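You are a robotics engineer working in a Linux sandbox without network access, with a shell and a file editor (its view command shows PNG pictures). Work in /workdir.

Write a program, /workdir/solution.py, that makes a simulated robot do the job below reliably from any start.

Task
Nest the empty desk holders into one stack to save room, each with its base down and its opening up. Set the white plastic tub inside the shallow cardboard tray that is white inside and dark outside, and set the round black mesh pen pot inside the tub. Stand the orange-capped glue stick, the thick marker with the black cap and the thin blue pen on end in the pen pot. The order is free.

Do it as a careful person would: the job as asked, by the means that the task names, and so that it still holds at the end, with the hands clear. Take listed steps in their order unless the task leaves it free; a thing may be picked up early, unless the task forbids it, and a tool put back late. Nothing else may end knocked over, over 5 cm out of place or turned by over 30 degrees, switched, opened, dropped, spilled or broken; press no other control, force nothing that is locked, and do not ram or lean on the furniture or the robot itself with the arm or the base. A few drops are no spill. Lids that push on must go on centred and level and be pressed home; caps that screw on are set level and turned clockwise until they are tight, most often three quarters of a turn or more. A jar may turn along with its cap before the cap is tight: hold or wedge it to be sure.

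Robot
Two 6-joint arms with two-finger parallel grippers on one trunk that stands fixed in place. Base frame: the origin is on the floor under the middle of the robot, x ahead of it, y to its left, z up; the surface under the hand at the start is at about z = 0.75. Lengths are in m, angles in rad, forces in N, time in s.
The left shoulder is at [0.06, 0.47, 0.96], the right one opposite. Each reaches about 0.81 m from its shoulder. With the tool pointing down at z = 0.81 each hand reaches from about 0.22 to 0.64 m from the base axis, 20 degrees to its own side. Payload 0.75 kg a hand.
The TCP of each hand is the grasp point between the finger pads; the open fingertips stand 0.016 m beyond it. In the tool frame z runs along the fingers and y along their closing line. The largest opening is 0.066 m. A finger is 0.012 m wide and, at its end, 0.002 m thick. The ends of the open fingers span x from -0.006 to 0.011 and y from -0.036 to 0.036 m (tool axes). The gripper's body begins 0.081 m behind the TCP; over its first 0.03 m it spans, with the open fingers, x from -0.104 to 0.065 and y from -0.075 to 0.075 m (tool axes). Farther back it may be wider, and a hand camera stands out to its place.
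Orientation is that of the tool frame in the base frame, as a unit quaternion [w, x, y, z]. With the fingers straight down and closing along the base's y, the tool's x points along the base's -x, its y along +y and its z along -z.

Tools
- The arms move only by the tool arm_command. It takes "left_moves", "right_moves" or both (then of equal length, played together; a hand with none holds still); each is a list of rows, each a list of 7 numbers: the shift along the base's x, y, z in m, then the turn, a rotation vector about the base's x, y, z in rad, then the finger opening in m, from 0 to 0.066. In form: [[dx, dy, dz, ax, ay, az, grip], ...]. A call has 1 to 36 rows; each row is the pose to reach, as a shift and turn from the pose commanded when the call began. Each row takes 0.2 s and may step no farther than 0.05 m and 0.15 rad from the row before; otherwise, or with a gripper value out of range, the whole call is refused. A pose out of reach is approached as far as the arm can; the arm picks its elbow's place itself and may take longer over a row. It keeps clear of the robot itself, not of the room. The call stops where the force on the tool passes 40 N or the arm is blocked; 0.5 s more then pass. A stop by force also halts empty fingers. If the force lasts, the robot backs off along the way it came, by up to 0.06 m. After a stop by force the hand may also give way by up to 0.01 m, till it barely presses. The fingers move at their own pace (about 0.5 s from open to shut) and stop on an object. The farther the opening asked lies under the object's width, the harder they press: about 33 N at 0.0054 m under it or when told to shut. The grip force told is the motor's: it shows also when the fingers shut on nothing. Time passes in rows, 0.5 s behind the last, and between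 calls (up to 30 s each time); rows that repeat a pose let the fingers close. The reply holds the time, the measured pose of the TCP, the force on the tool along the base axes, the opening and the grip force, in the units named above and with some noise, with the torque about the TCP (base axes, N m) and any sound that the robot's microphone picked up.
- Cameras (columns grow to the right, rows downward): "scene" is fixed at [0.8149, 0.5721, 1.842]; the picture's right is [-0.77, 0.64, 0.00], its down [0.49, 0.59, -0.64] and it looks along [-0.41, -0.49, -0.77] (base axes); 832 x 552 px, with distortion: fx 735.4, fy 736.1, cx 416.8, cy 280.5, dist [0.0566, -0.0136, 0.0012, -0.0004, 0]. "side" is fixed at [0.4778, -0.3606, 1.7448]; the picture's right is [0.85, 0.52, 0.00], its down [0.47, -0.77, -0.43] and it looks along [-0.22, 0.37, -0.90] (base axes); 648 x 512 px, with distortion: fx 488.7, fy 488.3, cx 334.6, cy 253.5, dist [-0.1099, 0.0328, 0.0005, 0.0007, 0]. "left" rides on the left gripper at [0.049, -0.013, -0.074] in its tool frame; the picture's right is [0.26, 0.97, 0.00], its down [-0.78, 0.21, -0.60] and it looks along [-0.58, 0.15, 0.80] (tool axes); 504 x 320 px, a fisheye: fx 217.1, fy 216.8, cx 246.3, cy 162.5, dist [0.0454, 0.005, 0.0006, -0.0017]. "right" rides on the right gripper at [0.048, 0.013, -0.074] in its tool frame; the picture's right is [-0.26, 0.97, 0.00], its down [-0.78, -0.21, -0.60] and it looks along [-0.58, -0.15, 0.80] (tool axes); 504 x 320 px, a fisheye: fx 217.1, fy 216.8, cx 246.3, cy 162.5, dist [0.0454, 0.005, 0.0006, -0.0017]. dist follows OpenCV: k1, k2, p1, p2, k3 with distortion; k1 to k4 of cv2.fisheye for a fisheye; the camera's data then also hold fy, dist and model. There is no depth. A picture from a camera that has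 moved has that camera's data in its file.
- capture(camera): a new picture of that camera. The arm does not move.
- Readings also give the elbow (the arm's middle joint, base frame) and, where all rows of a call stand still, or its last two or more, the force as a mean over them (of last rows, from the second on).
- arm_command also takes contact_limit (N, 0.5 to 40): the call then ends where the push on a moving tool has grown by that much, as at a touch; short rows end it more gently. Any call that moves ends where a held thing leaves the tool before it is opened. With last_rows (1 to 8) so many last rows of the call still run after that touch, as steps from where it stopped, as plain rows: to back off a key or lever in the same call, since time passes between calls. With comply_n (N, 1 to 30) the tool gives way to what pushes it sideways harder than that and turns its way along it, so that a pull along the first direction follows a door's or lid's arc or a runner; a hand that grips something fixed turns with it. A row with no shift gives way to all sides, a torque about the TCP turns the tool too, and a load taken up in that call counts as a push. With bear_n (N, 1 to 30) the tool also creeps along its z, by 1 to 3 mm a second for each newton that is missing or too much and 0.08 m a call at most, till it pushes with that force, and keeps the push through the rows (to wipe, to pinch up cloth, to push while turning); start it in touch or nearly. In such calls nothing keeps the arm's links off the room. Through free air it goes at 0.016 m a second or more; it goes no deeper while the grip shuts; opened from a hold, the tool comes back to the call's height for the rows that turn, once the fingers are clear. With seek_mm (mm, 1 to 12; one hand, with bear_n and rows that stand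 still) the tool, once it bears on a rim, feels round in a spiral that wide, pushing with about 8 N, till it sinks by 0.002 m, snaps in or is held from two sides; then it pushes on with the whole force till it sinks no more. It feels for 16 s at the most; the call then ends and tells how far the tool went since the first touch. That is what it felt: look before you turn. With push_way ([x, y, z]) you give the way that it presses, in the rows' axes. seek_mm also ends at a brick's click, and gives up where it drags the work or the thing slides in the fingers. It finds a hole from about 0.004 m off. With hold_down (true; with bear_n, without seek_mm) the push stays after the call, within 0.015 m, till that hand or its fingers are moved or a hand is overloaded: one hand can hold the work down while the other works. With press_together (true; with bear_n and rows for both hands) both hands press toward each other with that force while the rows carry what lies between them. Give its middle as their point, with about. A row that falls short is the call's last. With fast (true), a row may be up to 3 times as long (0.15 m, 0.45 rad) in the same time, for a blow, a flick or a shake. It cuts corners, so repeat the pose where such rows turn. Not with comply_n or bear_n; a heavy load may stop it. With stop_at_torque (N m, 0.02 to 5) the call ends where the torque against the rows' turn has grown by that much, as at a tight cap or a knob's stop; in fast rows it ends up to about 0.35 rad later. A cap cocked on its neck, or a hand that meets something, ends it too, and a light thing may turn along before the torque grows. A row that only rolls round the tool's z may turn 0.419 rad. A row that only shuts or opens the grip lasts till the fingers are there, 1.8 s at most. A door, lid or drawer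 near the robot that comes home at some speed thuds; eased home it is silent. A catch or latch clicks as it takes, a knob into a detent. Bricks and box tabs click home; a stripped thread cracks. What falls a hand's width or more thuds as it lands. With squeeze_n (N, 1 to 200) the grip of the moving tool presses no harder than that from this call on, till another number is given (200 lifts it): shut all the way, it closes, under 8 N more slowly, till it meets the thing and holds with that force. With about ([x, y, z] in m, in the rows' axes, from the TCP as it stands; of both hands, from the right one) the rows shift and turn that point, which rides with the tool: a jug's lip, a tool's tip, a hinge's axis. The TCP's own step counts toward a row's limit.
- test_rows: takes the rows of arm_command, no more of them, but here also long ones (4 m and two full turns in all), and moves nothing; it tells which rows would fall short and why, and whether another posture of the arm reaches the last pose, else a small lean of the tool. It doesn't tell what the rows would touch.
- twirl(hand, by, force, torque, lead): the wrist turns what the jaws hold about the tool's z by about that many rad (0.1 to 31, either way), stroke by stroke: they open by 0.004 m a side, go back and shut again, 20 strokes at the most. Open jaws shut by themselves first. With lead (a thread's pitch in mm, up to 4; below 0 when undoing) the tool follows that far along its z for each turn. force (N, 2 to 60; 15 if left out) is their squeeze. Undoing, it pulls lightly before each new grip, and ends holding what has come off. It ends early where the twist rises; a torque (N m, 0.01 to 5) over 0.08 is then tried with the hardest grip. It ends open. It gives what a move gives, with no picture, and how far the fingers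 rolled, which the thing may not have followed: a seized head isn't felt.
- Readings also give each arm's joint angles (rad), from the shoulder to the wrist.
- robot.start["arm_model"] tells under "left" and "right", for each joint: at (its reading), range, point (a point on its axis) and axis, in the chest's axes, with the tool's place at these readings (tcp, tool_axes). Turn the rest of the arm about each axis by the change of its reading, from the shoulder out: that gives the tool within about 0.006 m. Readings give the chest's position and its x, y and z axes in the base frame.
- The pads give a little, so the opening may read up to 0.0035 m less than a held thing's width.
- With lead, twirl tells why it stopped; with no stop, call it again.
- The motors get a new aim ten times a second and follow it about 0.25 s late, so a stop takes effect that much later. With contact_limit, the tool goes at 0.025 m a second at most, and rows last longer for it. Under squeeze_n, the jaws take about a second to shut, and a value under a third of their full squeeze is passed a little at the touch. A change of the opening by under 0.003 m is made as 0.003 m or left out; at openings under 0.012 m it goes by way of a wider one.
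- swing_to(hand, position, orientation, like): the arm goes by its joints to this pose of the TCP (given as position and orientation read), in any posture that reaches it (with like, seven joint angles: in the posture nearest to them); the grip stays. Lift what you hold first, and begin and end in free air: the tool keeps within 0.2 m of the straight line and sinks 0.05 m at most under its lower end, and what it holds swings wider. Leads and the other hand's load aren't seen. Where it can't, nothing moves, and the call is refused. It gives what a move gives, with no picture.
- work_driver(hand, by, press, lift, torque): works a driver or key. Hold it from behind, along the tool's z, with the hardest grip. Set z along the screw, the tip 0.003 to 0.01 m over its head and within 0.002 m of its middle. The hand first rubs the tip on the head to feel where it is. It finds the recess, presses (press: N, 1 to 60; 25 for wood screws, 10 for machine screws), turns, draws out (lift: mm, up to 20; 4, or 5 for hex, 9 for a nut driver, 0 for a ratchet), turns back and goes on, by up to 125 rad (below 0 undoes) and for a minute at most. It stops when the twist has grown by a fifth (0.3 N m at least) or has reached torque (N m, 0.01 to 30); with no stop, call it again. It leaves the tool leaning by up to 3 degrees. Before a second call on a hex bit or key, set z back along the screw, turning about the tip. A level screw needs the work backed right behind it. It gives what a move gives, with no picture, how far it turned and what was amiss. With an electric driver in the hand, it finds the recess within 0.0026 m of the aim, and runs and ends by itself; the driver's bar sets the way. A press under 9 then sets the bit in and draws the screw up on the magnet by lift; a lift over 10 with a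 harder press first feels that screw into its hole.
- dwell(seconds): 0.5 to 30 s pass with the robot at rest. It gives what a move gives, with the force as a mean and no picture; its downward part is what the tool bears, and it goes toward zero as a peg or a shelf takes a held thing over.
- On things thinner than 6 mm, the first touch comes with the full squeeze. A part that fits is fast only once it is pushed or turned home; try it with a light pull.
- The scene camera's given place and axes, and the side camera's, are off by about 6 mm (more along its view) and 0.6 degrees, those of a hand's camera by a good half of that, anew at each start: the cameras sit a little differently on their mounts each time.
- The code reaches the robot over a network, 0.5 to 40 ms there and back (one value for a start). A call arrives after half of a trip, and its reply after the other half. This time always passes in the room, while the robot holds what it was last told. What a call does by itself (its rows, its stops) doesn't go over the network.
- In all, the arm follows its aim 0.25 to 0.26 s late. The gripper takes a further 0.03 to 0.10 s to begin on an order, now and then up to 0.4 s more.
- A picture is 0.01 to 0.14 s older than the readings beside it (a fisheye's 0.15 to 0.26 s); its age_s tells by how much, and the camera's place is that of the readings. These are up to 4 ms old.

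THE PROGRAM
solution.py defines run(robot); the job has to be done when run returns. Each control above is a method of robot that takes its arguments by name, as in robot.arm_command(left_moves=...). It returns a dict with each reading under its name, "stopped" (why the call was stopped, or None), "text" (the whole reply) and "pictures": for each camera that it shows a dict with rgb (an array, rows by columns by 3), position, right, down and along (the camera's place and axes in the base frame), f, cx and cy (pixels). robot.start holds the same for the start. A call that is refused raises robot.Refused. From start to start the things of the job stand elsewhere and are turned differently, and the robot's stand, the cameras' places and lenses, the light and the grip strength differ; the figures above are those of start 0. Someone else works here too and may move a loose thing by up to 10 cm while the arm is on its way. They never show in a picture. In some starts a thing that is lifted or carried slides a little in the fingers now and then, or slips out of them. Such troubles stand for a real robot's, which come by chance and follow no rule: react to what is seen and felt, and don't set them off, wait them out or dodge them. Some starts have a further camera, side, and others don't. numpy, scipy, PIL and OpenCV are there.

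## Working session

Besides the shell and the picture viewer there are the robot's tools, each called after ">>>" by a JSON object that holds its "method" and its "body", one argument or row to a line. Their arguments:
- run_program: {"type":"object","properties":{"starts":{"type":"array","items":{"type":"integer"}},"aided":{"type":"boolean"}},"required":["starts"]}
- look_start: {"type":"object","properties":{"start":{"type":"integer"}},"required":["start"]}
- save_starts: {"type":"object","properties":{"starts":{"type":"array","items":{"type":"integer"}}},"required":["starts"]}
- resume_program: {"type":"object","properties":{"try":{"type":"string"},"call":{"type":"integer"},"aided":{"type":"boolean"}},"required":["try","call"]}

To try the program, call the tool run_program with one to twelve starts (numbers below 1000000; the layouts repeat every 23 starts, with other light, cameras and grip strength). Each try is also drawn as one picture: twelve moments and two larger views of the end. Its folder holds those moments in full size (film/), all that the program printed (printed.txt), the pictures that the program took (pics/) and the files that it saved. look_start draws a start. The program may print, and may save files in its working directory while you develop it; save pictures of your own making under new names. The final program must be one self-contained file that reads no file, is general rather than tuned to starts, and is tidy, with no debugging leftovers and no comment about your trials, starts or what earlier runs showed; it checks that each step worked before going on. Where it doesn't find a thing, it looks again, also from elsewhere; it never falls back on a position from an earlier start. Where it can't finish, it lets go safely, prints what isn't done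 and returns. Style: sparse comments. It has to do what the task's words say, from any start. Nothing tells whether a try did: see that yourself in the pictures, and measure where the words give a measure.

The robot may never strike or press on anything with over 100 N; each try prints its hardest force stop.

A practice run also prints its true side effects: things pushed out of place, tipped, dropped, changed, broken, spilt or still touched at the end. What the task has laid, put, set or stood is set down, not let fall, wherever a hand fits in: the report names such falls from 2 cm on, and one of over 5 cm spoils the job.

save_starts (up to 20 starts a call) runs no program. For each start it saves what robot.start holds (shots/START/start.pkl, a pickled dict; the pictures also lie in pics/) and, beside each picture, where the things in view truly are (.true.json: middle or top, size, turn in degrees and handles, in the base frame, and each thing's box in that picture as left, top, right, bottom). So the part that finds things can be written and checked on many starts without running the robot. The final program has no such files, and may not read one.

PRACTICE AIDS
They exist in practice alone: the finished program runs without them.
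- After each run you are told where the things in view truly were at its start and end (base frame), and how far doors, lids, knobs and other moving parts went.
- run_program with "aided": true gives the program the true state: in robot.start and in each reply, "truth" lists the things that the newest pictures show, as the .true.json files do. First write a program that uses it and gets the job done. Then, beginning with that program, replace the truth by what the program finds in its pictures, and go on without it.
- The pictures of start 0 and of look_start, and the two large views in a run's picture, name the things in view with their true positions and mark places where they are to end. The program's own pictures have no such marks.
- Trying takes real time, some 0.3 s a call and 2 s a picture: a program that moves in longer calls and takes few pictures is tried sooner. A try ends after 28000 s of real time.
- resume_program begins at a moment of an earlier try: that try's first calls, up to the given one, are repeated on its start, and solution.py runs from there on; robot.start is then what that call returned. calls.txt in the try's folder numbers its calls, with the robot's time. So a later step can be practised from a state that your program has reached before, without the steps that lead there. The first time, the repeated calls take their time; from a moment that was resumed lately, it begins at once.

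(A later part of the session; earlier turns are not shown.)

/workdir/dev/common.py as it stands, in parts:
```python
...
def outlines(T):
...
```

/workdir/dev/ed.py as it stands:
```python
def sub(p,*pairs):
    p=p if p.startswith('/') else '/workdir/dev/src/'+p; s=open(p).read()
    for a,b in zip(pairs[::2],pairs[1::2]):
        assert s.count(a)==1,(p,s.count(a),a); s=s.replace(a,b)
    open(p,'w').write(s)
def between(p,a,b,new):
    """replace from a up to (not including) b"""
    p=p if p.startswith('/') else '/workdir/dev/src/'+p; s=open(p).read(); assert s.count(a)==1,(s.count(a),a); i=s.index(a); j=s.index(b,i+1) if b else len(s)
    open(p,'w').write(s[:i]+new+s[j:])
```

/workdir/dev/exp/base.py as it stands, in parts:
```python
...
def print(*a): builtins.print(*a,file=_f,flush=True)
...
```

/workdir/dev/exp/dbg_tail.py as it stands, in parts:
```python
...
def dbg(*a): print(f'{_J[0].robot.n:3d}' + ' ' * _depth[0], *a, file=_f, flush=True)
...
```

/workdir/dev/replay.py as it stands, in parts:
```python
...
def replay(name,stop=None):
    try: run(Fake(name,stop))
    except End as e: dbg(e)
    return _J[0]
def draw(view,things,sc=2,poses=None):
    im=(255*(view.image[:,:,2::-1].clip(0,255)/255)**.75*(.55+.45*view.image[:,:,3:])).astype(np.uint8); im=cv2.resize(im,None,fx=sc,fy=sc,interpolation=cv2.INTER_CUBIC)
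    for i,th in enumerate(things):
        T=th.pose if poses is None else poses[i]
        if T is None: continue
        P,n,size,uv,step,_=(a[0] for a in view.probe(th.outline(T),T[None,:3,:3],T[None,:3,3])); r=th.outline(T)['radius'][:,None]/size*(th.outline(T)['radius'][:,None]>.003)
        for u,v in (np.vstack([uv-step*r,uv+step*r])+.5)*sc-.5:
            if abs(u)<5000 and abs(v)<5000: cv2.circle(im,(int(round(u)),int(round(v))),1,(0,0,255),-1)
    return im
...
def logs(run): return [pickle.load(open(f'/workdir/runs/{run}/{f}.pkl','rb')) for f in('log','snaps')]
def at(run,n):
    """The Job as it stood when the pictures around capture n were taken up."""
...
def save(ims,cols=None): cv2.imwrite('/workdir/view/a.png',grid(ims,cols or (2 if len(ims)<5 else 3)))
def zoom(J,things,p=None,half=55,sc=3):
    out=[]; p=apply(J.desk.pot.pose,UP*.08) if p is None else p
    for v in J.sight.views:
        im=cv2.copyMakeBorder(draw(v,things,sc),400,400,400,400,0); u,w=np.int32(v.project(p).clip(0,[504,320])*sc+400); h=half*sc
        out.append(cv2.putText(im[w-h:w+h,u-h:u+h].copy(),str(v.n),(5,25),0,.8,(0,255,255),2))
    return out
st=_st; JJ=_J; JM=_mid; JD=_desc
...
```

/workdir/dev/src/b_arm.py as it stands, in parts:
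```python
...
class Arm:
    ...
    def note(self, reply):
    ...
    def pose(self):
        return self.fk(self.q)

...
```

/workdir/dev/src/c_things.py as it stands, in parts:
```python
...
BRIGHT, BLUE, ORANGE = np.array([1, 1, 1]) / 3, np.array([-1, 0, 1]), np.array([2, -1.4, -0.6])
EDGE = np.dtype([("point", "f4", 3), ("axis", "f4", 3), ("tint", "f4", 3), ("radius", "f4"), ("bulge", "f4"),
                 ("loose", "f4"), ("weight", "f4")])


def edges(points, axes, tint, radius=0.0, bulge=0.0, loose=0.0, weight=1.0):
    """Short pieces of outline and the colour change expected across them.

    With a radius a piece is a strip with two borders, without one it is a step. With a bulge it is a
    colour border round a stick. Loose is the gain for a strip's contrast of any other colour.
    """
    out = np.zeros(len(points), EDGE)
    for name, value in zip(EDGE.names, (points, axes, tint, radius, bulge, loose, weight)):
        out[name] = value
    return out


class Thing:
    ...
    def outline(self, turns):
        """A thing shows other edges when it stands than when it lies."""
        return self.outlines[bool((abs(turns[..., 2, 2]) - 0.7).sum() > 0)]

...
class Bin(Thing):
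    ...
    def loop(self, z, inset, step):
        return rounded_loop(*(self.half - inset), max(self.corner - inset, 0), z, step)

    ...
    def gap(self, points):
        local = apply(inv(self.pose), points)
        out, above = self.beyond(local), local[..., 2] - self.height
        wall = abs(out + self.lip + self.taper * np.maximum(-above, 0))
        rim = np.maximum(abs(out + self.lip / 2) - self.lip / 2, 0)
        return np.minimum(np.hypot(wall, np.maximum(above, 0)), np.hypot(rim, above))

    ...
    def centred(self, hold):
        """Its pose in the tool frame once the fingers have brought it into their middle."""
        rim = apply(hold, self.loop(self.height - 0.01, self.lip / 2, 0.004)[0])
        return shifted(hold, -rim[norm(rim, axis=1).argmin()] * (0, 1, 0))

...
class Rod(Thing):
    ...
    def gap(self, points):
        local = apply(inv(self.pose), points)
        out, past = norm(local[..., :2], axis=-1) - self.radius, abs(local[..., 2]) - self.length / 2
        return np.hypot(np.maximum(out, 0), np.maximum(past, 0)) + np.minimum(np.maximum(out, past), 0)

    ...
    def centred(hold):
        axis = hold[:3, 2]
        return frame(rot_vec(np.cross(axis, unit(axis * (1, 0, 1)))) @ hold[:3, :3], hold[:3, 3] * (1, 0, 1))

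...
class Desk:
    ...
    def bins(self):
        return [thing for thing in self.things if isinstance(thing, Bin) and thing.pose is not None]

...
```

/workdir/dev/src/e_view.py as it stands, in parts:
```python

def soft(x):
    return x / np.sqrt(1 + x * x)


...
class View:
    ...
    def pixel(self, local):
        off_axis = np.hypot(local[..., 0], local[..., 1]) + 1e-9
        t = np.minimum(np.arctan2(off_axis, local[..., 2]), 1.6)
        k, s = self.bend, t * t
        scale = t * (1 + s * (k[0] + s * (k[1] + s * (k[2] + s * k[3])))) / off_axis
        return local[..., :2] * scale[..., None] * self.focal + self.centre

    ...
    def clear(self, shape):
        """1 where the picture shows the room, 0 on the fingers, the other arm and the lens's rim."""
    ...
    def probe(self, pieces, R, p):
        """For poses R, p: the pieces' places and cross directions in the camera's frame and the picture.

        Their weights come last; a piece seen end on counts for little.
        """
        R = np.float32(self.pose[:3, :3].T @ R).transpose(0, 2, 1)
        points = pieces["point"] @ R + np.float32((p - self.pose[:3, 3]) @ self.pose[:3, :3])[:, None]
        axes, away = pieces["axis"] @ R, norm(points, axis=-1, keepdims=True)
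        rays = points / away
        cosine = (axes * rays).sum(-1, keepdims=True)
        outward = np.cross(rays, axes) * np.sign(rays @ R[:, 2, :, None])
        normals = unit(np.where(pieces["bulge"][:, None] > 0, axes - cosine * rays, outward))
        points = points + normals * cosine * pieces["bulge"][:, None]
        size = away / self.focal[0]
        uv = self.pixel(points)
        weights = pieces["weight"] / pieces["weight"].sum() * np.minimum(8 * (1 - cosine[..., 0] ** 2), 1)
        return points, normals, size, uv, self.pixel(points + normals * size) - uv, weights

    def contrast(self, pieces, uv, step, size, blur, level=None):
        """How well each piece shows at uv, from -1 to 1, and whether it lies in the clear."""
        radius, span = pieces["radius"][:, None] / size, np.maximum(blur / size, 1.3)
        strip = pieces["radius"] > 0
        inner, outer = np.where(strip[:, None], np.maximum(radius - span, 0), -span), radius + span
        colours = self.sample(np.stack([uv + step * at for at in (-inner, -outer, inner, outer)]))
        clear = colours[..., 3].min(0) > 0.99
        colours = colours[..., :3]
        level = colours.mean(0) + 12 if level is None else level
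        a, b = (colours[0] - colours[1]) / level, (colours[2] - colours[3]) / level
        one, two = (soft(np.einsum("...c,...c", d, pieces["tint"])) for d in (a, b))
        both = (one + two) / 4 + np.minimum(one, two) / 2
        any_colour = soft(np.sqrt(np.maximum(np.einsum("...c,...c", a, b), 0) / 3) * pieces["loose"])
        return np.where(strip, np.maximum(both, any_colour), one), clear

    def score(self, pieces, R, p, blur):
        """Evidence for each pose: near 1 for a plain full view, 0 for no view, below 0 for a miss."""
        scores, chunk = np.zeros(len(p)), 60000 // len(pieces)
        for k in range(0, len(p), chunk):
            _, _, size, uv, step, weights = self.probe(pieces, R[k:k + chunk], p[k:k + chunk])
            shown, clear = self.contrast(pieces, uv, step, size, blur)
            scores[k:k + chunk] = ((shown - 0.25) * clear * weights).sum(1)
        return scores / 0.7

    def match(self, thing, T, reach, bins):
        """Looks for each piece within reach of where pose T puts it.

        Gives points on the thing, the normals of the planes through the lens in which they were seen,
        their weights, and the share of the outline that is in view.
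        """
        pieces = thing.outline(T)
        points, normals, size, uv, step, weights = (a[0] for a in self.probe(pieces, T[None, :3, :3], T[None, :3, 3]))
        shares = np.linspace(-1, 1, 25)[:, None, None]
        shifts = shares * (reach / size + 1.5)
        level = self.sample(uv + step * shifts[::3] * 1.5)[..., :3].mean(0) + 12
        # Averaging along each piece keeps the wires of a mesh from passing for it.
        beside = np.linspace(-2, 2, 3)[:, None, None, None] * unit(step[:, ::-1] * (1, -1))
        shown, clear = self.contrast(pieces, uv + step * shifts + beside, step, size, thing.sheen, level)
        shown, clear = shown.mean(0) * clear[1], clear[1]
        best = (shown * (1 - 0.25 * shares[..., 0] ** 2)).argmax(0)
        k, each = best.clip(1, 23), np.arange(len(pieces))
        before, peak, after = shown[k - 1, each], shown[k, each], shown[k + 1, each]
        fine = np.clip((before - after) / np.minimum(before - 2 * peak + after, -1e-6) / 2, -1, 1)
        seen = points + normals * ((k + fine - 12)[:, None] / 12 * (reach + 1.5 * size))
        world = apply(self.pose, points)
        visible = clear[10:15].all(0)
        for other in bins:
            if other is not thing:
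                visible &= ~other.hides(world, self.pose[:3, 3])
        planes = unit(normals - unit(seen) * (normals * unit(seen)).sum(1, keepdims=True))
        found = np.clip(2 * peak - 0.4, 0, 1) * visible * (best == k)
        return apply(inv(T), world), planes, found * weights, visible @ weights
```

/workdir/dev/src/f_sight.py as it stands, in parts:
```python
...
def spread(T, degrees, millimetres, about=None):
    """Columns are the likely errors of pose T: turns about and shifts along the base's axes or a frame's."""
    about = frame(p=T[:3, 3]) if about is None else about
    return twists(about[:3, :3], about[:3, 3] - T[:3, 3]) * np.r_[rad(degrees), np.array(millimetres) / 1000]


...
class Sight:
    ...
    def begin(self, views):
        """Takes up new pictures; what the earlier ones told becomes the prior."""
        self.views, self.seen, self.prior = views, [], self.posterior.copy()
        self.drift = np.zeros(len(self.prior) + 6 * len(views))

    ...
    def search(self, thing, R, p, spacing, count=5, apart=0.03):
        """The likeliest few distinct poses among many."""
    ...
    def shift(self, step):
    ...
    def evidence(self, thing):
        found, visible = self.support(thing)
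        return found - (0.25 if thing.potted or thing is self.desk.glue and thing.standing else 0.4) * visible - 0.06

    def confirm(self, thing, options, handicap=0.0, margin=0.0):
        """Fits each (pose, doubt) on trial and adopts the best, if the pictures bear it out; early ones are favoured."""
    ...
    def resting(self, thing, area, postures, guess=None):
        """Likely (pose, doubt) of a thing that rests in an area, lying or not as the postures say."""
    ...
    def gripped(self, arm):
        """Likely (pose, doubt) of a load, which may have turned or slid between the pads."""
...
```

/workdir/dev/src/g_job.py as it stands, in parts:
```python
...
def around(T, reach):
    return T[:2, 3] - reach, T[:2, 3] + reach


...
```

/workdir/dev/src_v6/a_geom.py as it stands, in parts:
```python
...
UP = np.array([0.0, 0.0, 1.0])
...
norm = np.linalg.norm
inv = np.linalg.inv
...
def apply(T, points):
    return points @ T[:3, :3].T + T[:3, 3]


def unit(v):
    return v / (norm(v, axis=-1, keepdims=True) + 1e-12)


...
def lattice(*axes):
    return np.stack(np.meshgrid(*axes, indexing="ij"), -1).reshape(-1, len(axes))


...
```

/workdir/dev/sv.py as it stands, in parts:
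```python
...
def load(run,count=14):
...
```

```bash
cd /workdir/dev; cat > /tmp/v.py <<'EOF'
import sys; sys.path.insert(0,'/workdir/dev')
from replay import *
r='023_start139'; L,S=logs(r)
J=at(r,74); arm=J.arms[0]; pot=J.desk.pot; arm.note(L[79][2]); hold=pot.centred(inv(arm.pose)@pot.pose)
J=at(r,85); arm=J.arms[0]; pot=J.desk.pot; c=apply(arm.pose@hold,.05*UP); ims=zoom(J,[pot],c,half=130,sc=2)
arm.hold=hold; pot.pose=arm.pose@hold; ims+=zoom(J,[pot],c,half=130,sc=2)
for o in J.sight.gripped(arm):
    K=at(r,85); p=K.desk.pot; K.sight.confirm(p,[o],margin=-9); print(st(p),K.sight.evidence(p))
    for v in K.sight.views:
        w=v.probe(p.outline(p.pose),p.pose[None,:3,:3],p.pose[None,:3,3])[-1][0]; m=v.match(p,p.pose,.001,K.desk.bins()); print(''.join(str(min(int(x*10),9)) for x in m[2]/w),round(m[2].sum(),2),round(m[3],2))
save(ims,2)
EOF
python3 /tmp/v.py
```

```text
pen pot @[336 -77 930] lean 3 sup 0.52/0.96 err [ 2 -1 -2] tilt 2 0.06961557
97135609984900000000000000000000000020009108900020 0.22 0.48
26796059990000000000000000000099911020779999030121 0.29 0.49
pen pot @[336 -81 914] lean 0 sup 0.58/1.27 err [  2  -5 -18] tilt 2 0.012700502
45820739797099900000000000000000012001097107300000 0.27 0.58
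87580076999940000000000000489369040000002100000000 0.31 0.68
pen pot @[342 -76 929] lean 5 sup 0.46/0.99 err [ 8  0 -3] tilt 2 -0.0011599325
96335169998389000000000000000000008931001000000599 0.29 0.52
05694359999000000000000000000000000001000446010100 0.16 0.47
```

View /workdir/view/a.png

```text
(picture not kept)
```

```bash
cd /workdir; python3 - <<'EOF'
import glob,re,numpy as np,collections
out=collections.defaultdict(list)
for f in sorted(glob.glob('runs/*/dbg.txt')):
    if int(f.split('/')[1][:3])<10: continue
    prev=None
    for l in open(f):
        if 'fetch ===' in l: prev=None
        m=re.search(r'(\d+) +inspect (\w+) (.*?) @.*lean (\d+) sup.*?(?:err \[(.*?)\] tilt (\d+))? .*hold \[(.*?)\] \[(.*?)\]',l)
        m=re.search(r'(\d+) +inspect (\w+) (.*?) @.*lean (\d+) sup.*err \[(.*?)\] tilt (\d+).*hold \[(.*?)\] \[(.*?)\]',l)
        if m:
            h=np.array(m[7].split(),float); a=np.array(m[8].split(','),float); tag=f.split('/')[1].replace('_start',':')+':'+m[1]
            if prev is None and m[3] in('pen pot','white tub'): out[m[3],'first tilt'].append((int(m[6]),int(m[4]),tag))
            if prev is None and m[3] not in('pen pot','white tub'): out[m[3],'first lean'].append((int(m[4]),tag))
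            if prev is not None and '139' not in tag: out[m[3],'jump'].append((int(np.linalg.norm(h-prev)),tag))
            prev=h
for k in sorted(out): print(k,len(out[k]),sorted(out[k])[::-1][:7])
EOF
```

```text
('blue pen', 'first lean') 75 [(14, '017:101:250'), (8, '021:119:185'), (8, '017:105:260'), (7, '023:128:340'), (5, '014:80:228'), (4, '023:141:231'), (4, '016:98:242')]
('blue pen', 'jump') 103 [(11, '011:71:271'), (5, '017:105:266'), (5, '011:72:244'), (3, '012:79:185'), (3, '011:72:259'), (2, '023:145:251'), (2, '018:113:159')]
('glue stick', 'first lean') 74 [(4, '014:80:111'), (3, '023:137:127'), (3, '017:104:124'), (3, '013:78:110'), (3, '012:78:108'), (3, '012:76:107'), (3, '012:74:105')]
('glue stick', 'jump') 99 [(24, '011:72:127'), (18, '011:71:125'), (16, '011:71:131'), (6, '011:73:123'), (3, '015:91:114'), (3, '012:76:121'), (3, '012:76:110')]
('marker', 'first lean') 72 [(10, '014:82:151'), (9, '012:75:142'), (8, '014:81:148'), (8, '014:80:149'), (5, '015:91:147'), (4, '015:85:148'), (4, '013:78:175')]
('marker', 'jump') 95 [(22, '013:70:181'), (22, '013:70:175'), (10, '013:78:192'), (9, '011:70:192'), (8, '011:73:162'), (3, '012:79:161'), (3, '012:75:177')]
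('pen', 'first lean') 3 [(2, '010:73:171'), (2, '010:71:175'), (1, '010:72:241')]
('pen', 'jump') 4 [(3, '010:73:179'), (2, '010:71:180'), (1, '010:73:174'), (1, '010:72:246')]
('pen pot', 'first tilt') 77 [(15, 15, '013:87:75'), (12, 6, '013:87:108'), (7, 8, '011:70:107'), (6, 9, '014:80:74'), (5, 3, '018:113:22'), (4, 4, '020:120:82'), (4, 3, '012:74:74')]
('pen pot', 'jump') 153 [(12, '014:82:78'), (7, '012:75:89'), (7, '011:71:79'), (6, '017:107:106'), (6, '011:71:92'), (5, '013:87:115'), (4, '023:142:99')]
('pot', 'first lean') 5 [(8, '010:70:86'), (3, '010:73:65'), (3, '010:72:78'), (2, '010:72:105'), (1, '010:71:65')]
('pot', 'jump') 6 [(15, '010:70:94'), (3, '010:72:110'), (3, '010:71:70'), (1, '010:73:70'), (1, '010:72:83'), (1, '010:70:89')]
('stick', 'first lean') 5 [(2, '010:70:110'), (1, '010:73:86'), (1, '010:71:86'), (0, '010:72:126'), (0, '010:70:140')]
('stick', 'jump') 9 [(3, '010:72:134'), (3, '010:71:91'), (1, '010:73:94'), (1, '010:73:89'), (1, '010:72:129'), (1, '010:70:143'), (1, '010:70:118')]
('tub', 'first lean') 4 [(1, '010:73:44'), (1, '010:72:57'), (1, '010:71:44'), (1, '010:70:44')]
('tub', 'jump') 4 [(7, '010:70:49'), (4, '010:73:49'), (1, '010:72:62'), (1, '010:71:49')]
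('white tub', 'first tilt') 73 [(23, 22, '017:113:45'), (13, 13, '023:141:46'), (11, 12, '023:145:45'), (4, 3, '023:138:46'), (4, 3, '020:122:45'), (2, 2, '017:105:45'), (1, 2, '023:142:45')]
('white tub', 'jump') 147 [(8, '017:103:59'), (5, '017:113:49'), (4, '023:142:58'), (4, '023:138:49'), (3, '020:119:69'), (3, '020:116:59'), (3, '017:104:59')]
```

```bash
cd /workdir/dev; rm -rf src_v6; cp -r src src_v6; cat > /tmp/e5.py <<'EOF'
import sys; sys.path.insert(0,'/workdir/dev')
from ed import *
sub('e_view.py','''        beside = np.linspace(-2, 2, 3)[:, None, None, None] * unit(step[:, ::-1] * (1, -1))
''','''        beside = np.linspace(-1, 1, BS[0])[:, None, None, None] * unit(step[:, ::-1] * (1, -1)) * np.clip(BS[1] / size, 2, BS[2])
''','shown.mean(0) * clear[1], clear[1]','shown.mean(0) * clear[BS[0] // 2], clear[BS[0] // 2]','''def soft(x):''','''BS = [3, 0, 2]


def soft(x):''')
EOF
python3 /tmp/e5.py; cat > pott.py <<'EOF'
import sys,re; sys.path.insert(0,'/workdir/dev')
from replay import *
half=int(sys.argv[1]); exec(open('/workdir/dev/potv.py').read())
runs=['023_start139','013_start87','014_start80','014_start81','014_start82','017_start107','020_start116','020_start120','023_start128','023_start142','023_start138','023_start140','023_start143','023_start146','020_start114','020_start118','016_start95','016_start99','017_start103','023_start147'][half::2]
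res=[]
for r in runs:
    if not os.path.exists(f'/workdir/runs/{r}/log.pkl'): continue
    ns=[int(m[1]) for l in open(f'/workdir/runs/{r}/dbg.txt') if (m:=re.search(r'(\d+) +inspect \w+ pen pot',l))]
    n=ns[0]; L,S=logs(r); k=max(i for i,s in enumerate(S) if max(s['shots'])<n-1); n0=max(S[k]['shots'])
    J=at(r,n); a=next(i for i,x in enumerate(J.arms) if x.load)
    g=next(i for i in range(n0,n) if L[i][2][J.arms[a].name+'_grip_width']<.01)
    J=at(r,n0); arm=J.arms[a]; arm.note(L[g][2]); hold=J.desk.pot.centred(inv(arm.pose)@J.desk.pot.pose)
    for n in ns[:5 if '139' in r else 1]:
        row=[]
        for var in VAR:
            def fresh():
                J=at(r,n); arm=J.arms[a]; arm.hold=hold; J.desk.pot.pose=arm.pose@hold; setup(J,var); return J
            J=fresh(); opts=J.sight.gripped(J.arms[a])
            for s in range(3): opts+=J.sight.gripped(J.arms[a])[-1:]
            got=[]
            for o in opts:
                J=fresh(); p=J.desk.pot; J.sight.confirm(p,[o],margin=-9); t=J.robot.truth
                e=JM(p,p.pose)-t['pen pot']['centre']-(JM(J.desk.tub,J.desk.tub.pose)-t['white tub']['centre'])
                pad=p.gap(apply(J.arms[a].pose,lattice([-.004,.002,.008],[0],[-.005,.005,.014]))).min()
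                got.append((J.sight.evidence(p),norm(e),np.degrees(np.arccos(p.pose[2,2]))-t['pen pot']['tilt'],pad))
            row.append(got)
        res.append((r,n,row))
pickle.dump(res,open(f'/tmp/pot{half}.pkl','wb'))
EOF
cat > potv.py <<'EOF'
VAR=[(3,0,2),(5,.003,8)]
def setup(J,var): BS[:]=var[:3]
EOF
cat > potr.py <<'EOF'
import pickle,numpy as np,sys
R=pickle.load(open('/tmp/pot0.pkl','rb'))+pickle.load(open('/tmp/pot1.pkl','rb'))
for k in range(len(R[0][2])):
    first=np.array([r[2][k][0] for r in R]); false=[(g[0]-r[2][k][0][0],g[3],r[0][9:]+':'+str(r[1])) for r in R for g in r[2][k][1:] if g[1]>.01]
    print(k,len(R),'first ev',np.percentile(first[:,0],[0,10,50]).round(2),'err',(np.percentile(first[:,1],[50,90,100])*1e3).round(1),'tilt',np.percentile(abs(first[:,2]),[50,90,100]).round(1),'false',len(false),[(round(float(a),2),int(b*1e3),c) for a,b,c in sorted(false)[::-1][:5]])
if len(sys.argv)>1:
    for r in R: print(r[0][9:],r[1],*[f'{g[0][0]:.2f}/{g[0][1]*1e3:.0f}' for g in r[2]],end=' | ')
EOF
export OMP_NUM_THREADS=1 OPENBLAS_NUM_THREADS=1; time (DBG=/tmp/r1.txt timeout 560 python3 pott.py 1 &  timeout 560 python3 pott.py 0; wait); python3 potr.py 1
```

```text
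0 21 first ev [-0.25 -0.02  0.18] err [ 3.9  5.3 22.5] tilt [0.8 2.1 4.7] false 20 [(0.2, 16, '139:88'), (0.14, 11, '139:85'), (0.08, 0, '139:88'), (0.03, 12, '81:75'), (0.01, 0, '139:85')]
1 21 first ev [-0.38 -0.03  0.15] err [ 4.2  5.3 20.7] tilt [0.6 1.5 4.1] false 19 [(0.15, 16, '139:88'), (0.11, 11, '139:85'), (0.03, 0, '139:85'), (0.01, 12, '81:75'), (-0.02, 10, '116:98')]
139 85 0.07/2 0.02/2 | 139 88 -0.04/4 -0.03/5 | 139 91 0.01/4 -0.03/4 | 139 94 -0.02/3 -0.04/4 | 139 98 0.26/2 0.29/3 | 116 98 0.18/4 0.12/4 | 128 85 0.14/4 0.12/4 | 138 86 0.27/4 0.14/4 | 143 83 0.22/2 0.23/3 | 114 82 0.23/2 0.23/2 | 95 82 0.25/3 0.23/3 | 103 83 -0.25/22 -0.38/21 | 81 75 0.17/5 0.14/5 | 107 93 0.18/4 0.19/4 | 120 82 0.17/0 0.15/1 | 142 84 0.18/6 0.13/6 | 140 82 0.23/4 0.23/4 | 146 82 0.26/5 0.17/5 | 118 83 0.28/5 0.23/5 | 99 83 0.24/2 0.22/3 | 147 83 0.22/2 0.21/2 | 
real	0m20.700s
user	0m34.795s
sys	0m1.384s
```

```bash
cd /workdir/dev; cp src_v6/e_view.py src/e_view.py; cat > /tmp/e6.py <<'EOF'
import sys; sys.path.insert(0,'/workdir/dev')
from ed import *
sub('c_things.py','''                 ("loose", "f4"), ("weight", "f4")])''','''                 ("tall", "f4"), ("loose", "f4"), ("weight", "f4")])''',
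'radius=0.0, bulge=0.0, loose=0.0, weight=1.0','radius=0.0, bulge=0.0, tall=0.0, loose=0.0, weight=1.0',
'''    colour border round a stick. Loose is the gain for a strip's contrast of any other colour.
''','''    colour border round a stick. Tall is how much farther a hoop reaches up and down than its radius.
    Loose is the gain for a strip's contrast of any other colour.
''','radius, bulge, loose, weight)):','radius, bulge, tall, loose, weight)):')
sub('e_view.py','''        Their weights come last; a piece seen end on counts for little.
''','''        Their half widths in pixels and their weights come last; a piece seen end on counts for little.
''','''        return points, normals, size, uv, self.pixel(points + normals * size) - uv, weights
''','''        radius = (pieces["radius"][:, None] + pieces["tall"][:, None] * abs(normals @ R[:, 2, :, None])) / size
        return points, normals, size, uv, self.pixel(points + normals * size) - uv, radius, weights
''','def contrast(self, pieces, uv, step, size, blur, level=None):','def contrast(self, pieces, uv, step, radius, span, level=None):',
'''        radius, span = pieces["radius"][:, None] / size, np.maximum(blur / size, 1.3)
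        strip = pieces["radius"] > 0
''','''        strip, span = pieces["radius"] > 0, np.maximum(span, 1.3)
''','_, _, size, uv, step, weights =','_, _, size, uv, step, radius, weights =','self.contrast(pieces, uv, step, size, blur)','self.contrast(pieces, uv, step, radius, blur / size)',
'''        points, normals, size, uv, step, weights = (a[0] for a in self.probe(pieces, T[None, :3, :3], T[None, :3, 3]))
''','''        probed = self.probe(pieces, T[None, :3, :3], T[None, :3, 3])
        points, normals, size, uv, step, radius, weights = (each[0] for each in probed)
''','step, size, thing.sheen, level)','step, radius, thing.sheen / size, level)')
s=open('/workdir/dev/replay.py').read().replace('P,n,size,uv,step,_=','P,n,size,uv,step,r,_=').replace("; r=th.outline(T)['radius'][:,None]/size*(th.outline(T)['radius'][:,None]>.003)","; r=r*(r>2.5)"); open('/workdir/dev/replay.py','w').write(s)
EOF
python3 /tmp/e6.py; cat > /tmp/mk.py <<'EOF'
import sys,re; sys.path.insert(0,'/workdir/dev')
from replay import *
out=[]
for r in ['023_start139','014_start81','017_start107','020_start116','020_start120','023_start128','023_start142','023_start138','023_start140','023_start143','023_start146','020_start114','020_start118','016_start95','016_start99','023_start147','017_start101','020_start125','020_start117','023_start144']:
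    if not os.path.exists(f'/workdir/runs/{r}/log.pkl'): continue
    ph=None; got={}
    for l in open(f'/workdir/runs/{r}/dbg.txt'):
        if 'fetch ===' in l: ph='near'
        elif 'review ===' in l or ' find ' in l: ph='round'
        elif ' advance ' in l and ph=='near': ph='held'
        m=re.search(r'(\d+) +(track|inspect) True pen pot @',l)
        if m:
            p='under' if ph=='held' and m[2]=='track' else ph; got[p]=got.get(p,0)+1
            if got[p] in dict(near=(2,),held=(1,),under=(3,),round=(2,))[p] and not(p=='round' and '139' in r): out.append((r,int(m[1]),p))
pickle.dump(out,open('/workdir/dev/pot_cases.pkl','wb')); print(len(out))
EOF
python3 /tmp/mk.py; cat > potm.py <<'EOF'
import sys,re,copy; sys.path.insert(0,'/workdir/dev')
from replay import *
cases=pickle.load(open('/workdir/dev/pot_cases.pkl','rb')); half=int(sys.argv[1]); runs=sorted({c[0] for c in cases})[half::2]; exec(open('/workdir/dev/potv.py').read()); res=[]
for r,n,ph in cases:
    if r not in runs: continue
    row=[]; J=at(r,n); p=J.desk.pot; S=J.sight; T=p.pose; post=S.posterior.copy(); t=J.robot.truth
    if ph=='held' and '139' in r: pass
    for var in VAR:
        setup(J,var); tub=J.desk.tub; T0=tub.pose
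        if ph!='near': S.confirm(tub,[(tub.pose,spread(T,(.7,.7,5),(10,10,1)))])
        S.confirm(p,[(T,spread(T,(5,6,2),(5,5,5)) if ph=='held' else spread(T,(.7,.7,5),(10,10,1)))],margin=-9)
        e=JM(p,p.pose)-t['pen pot']['centre']-(JM(tub,tub.pose)-t['white tub']['centre'])
        row.append((S.evidence(p),*e*1e3,np.degrees(np.arccos(p.pose[2,2]))-t['pen pot']['tilt']))
        S.shift(-S.drift); p.pose,tub.pose=T,T0; S.posterior=post.copy(); S.begin(S.views)
    res.append((r,n,ph,np.array(row)))
pickle.dump(res,open(f'/tmp/potm{half}.pkl','wb'))
EOF
cat > potmr.py <<'EOF'
import pickle,numpy as np,sys
exec(open('/workdir/dev/potv.py').read())
R=pickle.load(open('/tmp/potm0.pkl','rb'))+pickle.load(open('/tmp/potm1.pkl','rb'))
for k,v in enumerate(VAR):
    s=str(v)
    for ph in('near','held','under','round'):
        A=np.array([r[3][k] for r in R if r[2]==ph]); s+=f" |{ph[0]} {np.percentile(A[:,0],10):.2f} {np.median(A[:,0]):.2f} xy{np.median(np.hypot(A[:,1],A[:,2])):.1f} z{np.median(A[:,3]):.1f}"
    print(s)
EOF
cat > potv.py <<'EOF'
VAR=[(96,2,2,0,4,4,3,1,0,.5),(95,1.5,1.5,2.5,4,4,3,1,0,.5),(94,1.5,1.5,3,4,4,3,1,0,.5),(95,1,1.5,2.5,4,4,1.5,1,3,.5),(95,.5,1.5,2.5,4,4,1,1,3,1),(95,1,1.5,2.5,4,3,1.5,1,2,1),(95.5,1,2,1.5,4,3,1,1,2,1)]
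def setup(J,v):
    p=J.desk.pot; m=np.array(v)/1e3
    p.outlines[1]=np.r_[edges(*p.loop(m[0],m[1],.007),-3*BRIGHT,m[2],tall=m[3],loose=v[4]),edges(*p.loop(m[5],m[6],.014),-3*BRIGHT,m[7],tall=m[8],weight=v[9])]
EOF
cat > potm.sh <<'EOF'
export OMP_NUM_THREADS=1 OPENBLAS_NUM_THREADS=1; cd /workdir/dev; (DBG=/tmp/r1.txt timeout 560 python3 potm.py 1 &  timeout 560 python3 potm.py 0; wait); python3 potmr.py
EOF
time bash potm.sh
```

```text
77
(96, 2, 2, 0, 4, 4, 3, 1, 0, 0.5) |n 0.10 0.20 xy3.3 z0.6 |h 0.12 0.23 xy3.2 z1.3 |u 0.64 0.77 xy0.8 z-0.5 |r 1.32 1.54 xy0.5 z-0.9
(95, 1.5, 1.5, 2.5, 4, 4, 3, 1, 0, 0.5) |n 0.03 0.18 xy3.4 z0.7 |h 0.10 0.17 xy2.3 z0.8 |u 0.66 0.78 xy0.8 z-0.1 |r 1.31 1.55 xy0.5 z-0.3
(94, 1.5, 1.5, 3, 4, 4, 3, 1, 0, 0.5) |n 0.02 0.20 xy3.3 z1.0 |h 0.07 0.15 xy2.5 z1.5 |u 0.66 0.79 xy0.9 z0.3 |r 1.33 1.54 xy0.5 z0.4
(95, 1, 1.5, 2.5, 4, 4, 1.5, 1, 3, 0.5) |n 0.05 0.23 xy2.9 z0.7 |h 0.13 0.23 xy2.3 z0.4 |u 0.67 0.79 xy0.7 z-0.3 |r 1.34 1.56 xy0.5 z-0.5
(95, 0.5, 1.5, 2.5, 4, 4, 1, 1, 3, 1) |n 0.07 0.20 xy2.6 z0.4 |h 0.12 0.25 xy2.3 z0.7 |u 0.55 0.67 xy0.7 z-0.4 |r 1.04 1.25 xy0.6 z-0.6
(95, 1, 1.5, 2.5, 4, 3, 1.5, 1, 2, 1) |n 0.08 0.18 xy2.7 z0.6 |h 0.10 0.22 xy2.7 z1.2 |u 0.54 0.66 xy0.7 z-0.3 |r 1.03 1.23 xy0.5 z-0.5
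(95.5, 1, 2, 1.5, 4, 3, 1, 1, 2, 1) |n 0.06 0.20 xy2.7 z0.6 |h 0.09 0.22 xy2.9 z1.1 |u 0.54 0.66 xy0.7 z-0.5 |r 1.02 1.23 xy0.5 z-0.8
real	0m24.876s
user	0m47.700s
sys	0m0.614s
```

```bash
cd /workdir/dev; cp src_v6/e_view.py src_v6/c_things.py src/; python3 - <<'EOF'
s=open('/workdir/dev/replay.py').read().replace('P,n,size,uv,step,r,_=','P,n,size,uv,step,_=').replace("; r=r*(r>2.5)","; r=th.outline(T)['radius'][:,None]/size*(th.outline(T)['radius'][:,None]>.003)"); open('/workdir/dev/replay.py','w').write(s)
EOF
cd ..; awk '/fetch === blue pen/{f=1} f' runs/023_start128/dbg.txt | cut -c1-140 | grep -v "track True\|go r" | sed -n 8,46p; echo; awk '/fetch === blue pen/{f=1} f' runs/023_start140/dbg.txt | cut -c1-140 | grep "blue pen\|advance" | head -16
```

```text
202    slide l [394 361 799] h96 t5 camhi e[1 1 0] 0.2d w32.0 
204    advance l [394 363 777] h96 t5 camhi e[ 1  0 -1] 0.2d w32.0 lag[1, -1] 
207    advance l [394 366 749] h96 t5 camhi e[ 1 -1 18] 0.3d w31.3 TOUCH lag[1, 4] 
209    slide l [396 365 807] h89 t5 camlow e[-2  1  0] 0.1d w8.5 
209   put_back ===
216    advance l [431 342 747] h-30 t0 camlow e[ 1 -1 19] 0.4d w8.8 TOUCH lag[0, -1, 0, 1, 8] 
218   find blue pen
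219    go l [ 430  357 1041] h135 t0 camhi e[0 0 2] 0.1d w66.0 
221    go l [ 305  295 1003] h26 t30 camlow e[1 1 1] 0.5d w66.0 
223    go l [ 453  473 1003] h-94 t30 camlow e[-1 -1 -5] 0.7d w66.0 
225    go l [ 327  427 1003] h-34 t30 camlow e[1 1 2] 0.5d w66.0 
226    seek True blue pen @[430 341 755] lean 90 sup 3.17/4.00 err [-9 -2  0] tilt 0 
226   find blue pen @[430 341 755] lean 90 sup 3.17/4.00 err [-9 -2  0] tilt 0 
226   fetch === blue pen
226    best_grasp 5.8 [384 355 772] h-9 t43 camlow 
226    best_grasp None 
227    go l [380 345 832] h-9 t43 camlow e[-1 -2  1] 0.5d w32.0 
228    best_grasp 5.8 [386 353 773] h-8 t43 camlow 
229    slide l [384 346 810] h-8 t43 camlow e[ 0  1 -1] 0.6d w32.0 
230    best_grasp 8.0 [367 355 773] h-7 t43 camlow 
231    slide l [365 350 802] h-7 t43 camlow e[1 0 0] 0.3d w32.0 
235    advance l [366 354 780] h-7 t43 camlow e[-1  0 -1] 0.2d w32.0 lag[1, 0, 0, -1] 
241    advance l [368 359 753] h-7 t43 camlow e[ 1 -3 17] 1.0d w32.3 TOUCH lag[0, 0, -1, 1, 4] 
243    slide l [369 355 811] h-7 t44 camlow e[1 2 1] 0.7d w8.8 
246    go l [ 330   59 1042] h5 t47 camhi e[-1  1 -2] 1.2d w8.8 
250    inspect False blue pen @[345  62 995] lean 1 sup 0.27/1.36 err [-14   0 -62] tilt 88 hold [-22   0  43] [0.73, 0.0, -0.68] 
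252    go l [ 366   22 1044] h-10 t41 camhi e[ 0 -1 -2] 0.1d w8.8 
256    inspect False blue pen @[378  18 995] lean 6 sup 0.20/1.36 err [-19   1 -61] tilt 86 hold [-22   0  43] [0.73, 0.0, -0.68] 
257    slide l [ 366   21 1028] h-10 t41 camhi e[ 1 -1  0] 0.4d w8.8 
261    inspect False blue pen @[378  19 981] lean 6 sup 0.17/1.29 err [-19   2 -61] tilt 86 hold [-22   0  43] [0.73, 0.0, -0.68] 
263    go l [ 366   20 1044] h-10 t41 camhi e[ 0  1 -6] 0.9d w8.8 
267    inspect False blue pen @[378  19 990] lean 6 sup 0.34/1.42 err [-18   3 -62] tilt 87 hold [-22   0  43] [0.73, 0.0, -0.68] 
268    slide l [ 366   21 1028] h-10 t41 camhi e[-1 -2  5] 0.6d w8.8 
272    inspect False blue pen @[377  17 986] lean 6 sup 0.23/1.36 err [-19   1 -60] tilt 86 hold [-22   0  43] [0.73, 0.0, -0.68] 
272    TROUBLE deliver the blue pen wasn't lined up
274    go l [ 366   19 1044] h5 t41 camhi e[1 1 0] 0.2d w8.8 
277    inspect False blue pen @[379  22 997] lean 6 sup 0.27/1.42 err [-18   0 -61] tilt 86 hold [-22   0  43] [0.73, 0.0, -0.68] 
278    slide l [ 366   19 1028] h5 t41 camhi e[1 0 1] 0.2d w8.8 
281    inspect False blue pen @[379  20 981] lean 6 sup 0.22/1.42 err [-18  -1 -61] tilt 86 hold [-22   0  43] [0.73, 0.0, -0.68] 

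197   fetch === blue pen
199    track True blue pen @[405 366 755] lean 90 sup 0.74/1.00 err [2 1 0] tilt 0 
201    track True blue pen @[416 362 755] lean 90 sup 0.58/0.66 err [-35  13   1] tilt 41 
204    advance l [373 340 778] h28 t35 camlow e[-1  0 -2] 0.6d w31.9 lag[1, -2] 
207    advance l [373 340 750] h28 t35 camlow e[ 0 -2 19] 0.5d w32.5 TOUCH lag[2, 4] 
210    TROUBLE fetch the fingers missed the blue pen
210   find blue pen
218    seek True blue pen @[453 351 754] lean 90 sup 3.50/4.00 err [2 2 0] tilt 36 
218   find blue pen @[453 351 754] lean 90 sup 3.50/4.00 err [2 2 0] tilt 36 
218   fetch === blue pen
220    track True blue pen @[457 352 754] lean 90 sup 0.67/1.00 err [6 3 0] tilt 36 
222    track True blue pen @[455 350 755] lean 90 sup 0.79/1.00 err [4 1 1] tilt 36 
225    advance l [412 328 778] h27 t35 camlow e[1 0 1] 0.2d w31.9 lag[-2, 1] 
229    advance l [412 328 750] h27 t35 camlow e[ 3 -3 19] 1.5d w32.2 TOUCH lag[1, 2, 8] 
238    inspect True blue pen @[394  43 994] lean 2 sup 1.46/1.57 err [4 2 2] tilt 90 hold [-29   1  38] [-0.81, 0.02, 0.58] 
243    inspect True blue pen @[392  38 980] lean 0 sup 1.42/1.57 err [4 1 3] tilt 89 hold [-29   1  38] [-0.81, 0.02, 0.58] 
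```

```bash
cd /workdir; grep "track.*blue pen" runs/023_start128/dbg.txt | cut -c1-110| sed -n 3,5p; awk '/fetch === blue pen/{f=1} f' runs/023_start128/dbg.txt | cut -c1-120 | grep "TROUBLE\|===\|inspect True" | tail -8; cd dev;  cat > /tmp/v.py <<'EOF'
import sys; sys.path.insert(0,'/workdir/dev')
from replay import *
ims=[]
for r,n in (('023_start128',230),('023_start140',201)):
    old=at(r,n-2).desk.pen.pose
    J=at(r,n); g=J.desk.pen; ims+=[draw(v,[g],1.3) for v in J.sight.views]
    for o in J.sight.resting(g,around(old,.12),[True],old):
        K=at(r,n); p=K.desk.pen; K.sight.confirm(p,[o],margin=-9); v=K.sight.views[0]
        w=v.probe(p.outline(p.pose),p.pose[None,:3,:3],p.pose[None,:3,3])[-1][0]; m=v.match(p,p.pose,.001,K.desk.bins()); print(st(p),round(K.sight.evidence(p),2),''.join(str(min(int(x*10),9)) for x in m[2]/w))
save(ims,2)
EOF
python3 /tmp/v.py
```

```text
228    track True blue pen @[432 340 754] lean 90 sup 0.74/1.00 err [-7 -3 -1] tilt 0 
230    track True blue pen @[413 343 754] lean 90 sup 0.56/0.81 err [28 -7 -1] tilt 0 
323    track True blue pen @[419 265 754] lean 90 sup 0.78/1.00 err [-8 -3 -1] tilt 18 
226   fetch === blue pen
272    TROUBLE deliver the blue pen wasn't lined up
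302    TROUBLE deliver the blue pen wasn't lined up
302  put_back ===
321   fetch === blue pen
340    inspect True blue pen @[380  22 994] lean 7 sup 1.27/1.42 err [-8  1 -2] tilt 84 hold [-24  -1  44] [0.73, 0.01, 
345    inspect True blue pen @[379  21 978] lean 6 sup 1.16/1.42 err [-8  3 -2] tilt 85 hold [-24  -1  44] [0.73, 0.03, 
360    review ===
blue pen @[428 337 755] lean 90 sup 0.25/0.69 err [ 43 -13   0] tilt 0 -0.09 0000000662554466
blue pen @[413 343 754] lean 90 sup 0.56/0.81 err [28 -7 -1] tilt 0 0.18 9900065255686554
blue pen @[413 343 754] lean 90 sup 0.56/0.81 err [28 -7 -1] tilt 0 0.18 9900065255686654
blue pen @[454 329 754] lean 90 sup 0.47/0.66 err [ 69 -21  -1] tilt 0 0.15 9986552460000000
blue pen @[405 367 755] lean 90 sup 0.04/1.00 err [-46  18   1] tilt 41 -0.42 0000000000005310
blue pen @[416 362 755] lean 90 sup 0.58/0.66 err [-35  13   1] tilt 41 0.26 9984999960000000
blue pen @[416 362 755] lean 90 sup 0.58/0.66 err [-35  13   1] tilt 41 0.26 9984999960000000
blue pen @[378 342 755] lean 90 sup 0.58/0.77 err [-73  -7   1] tilt 41 0.21 9900069999480000
```

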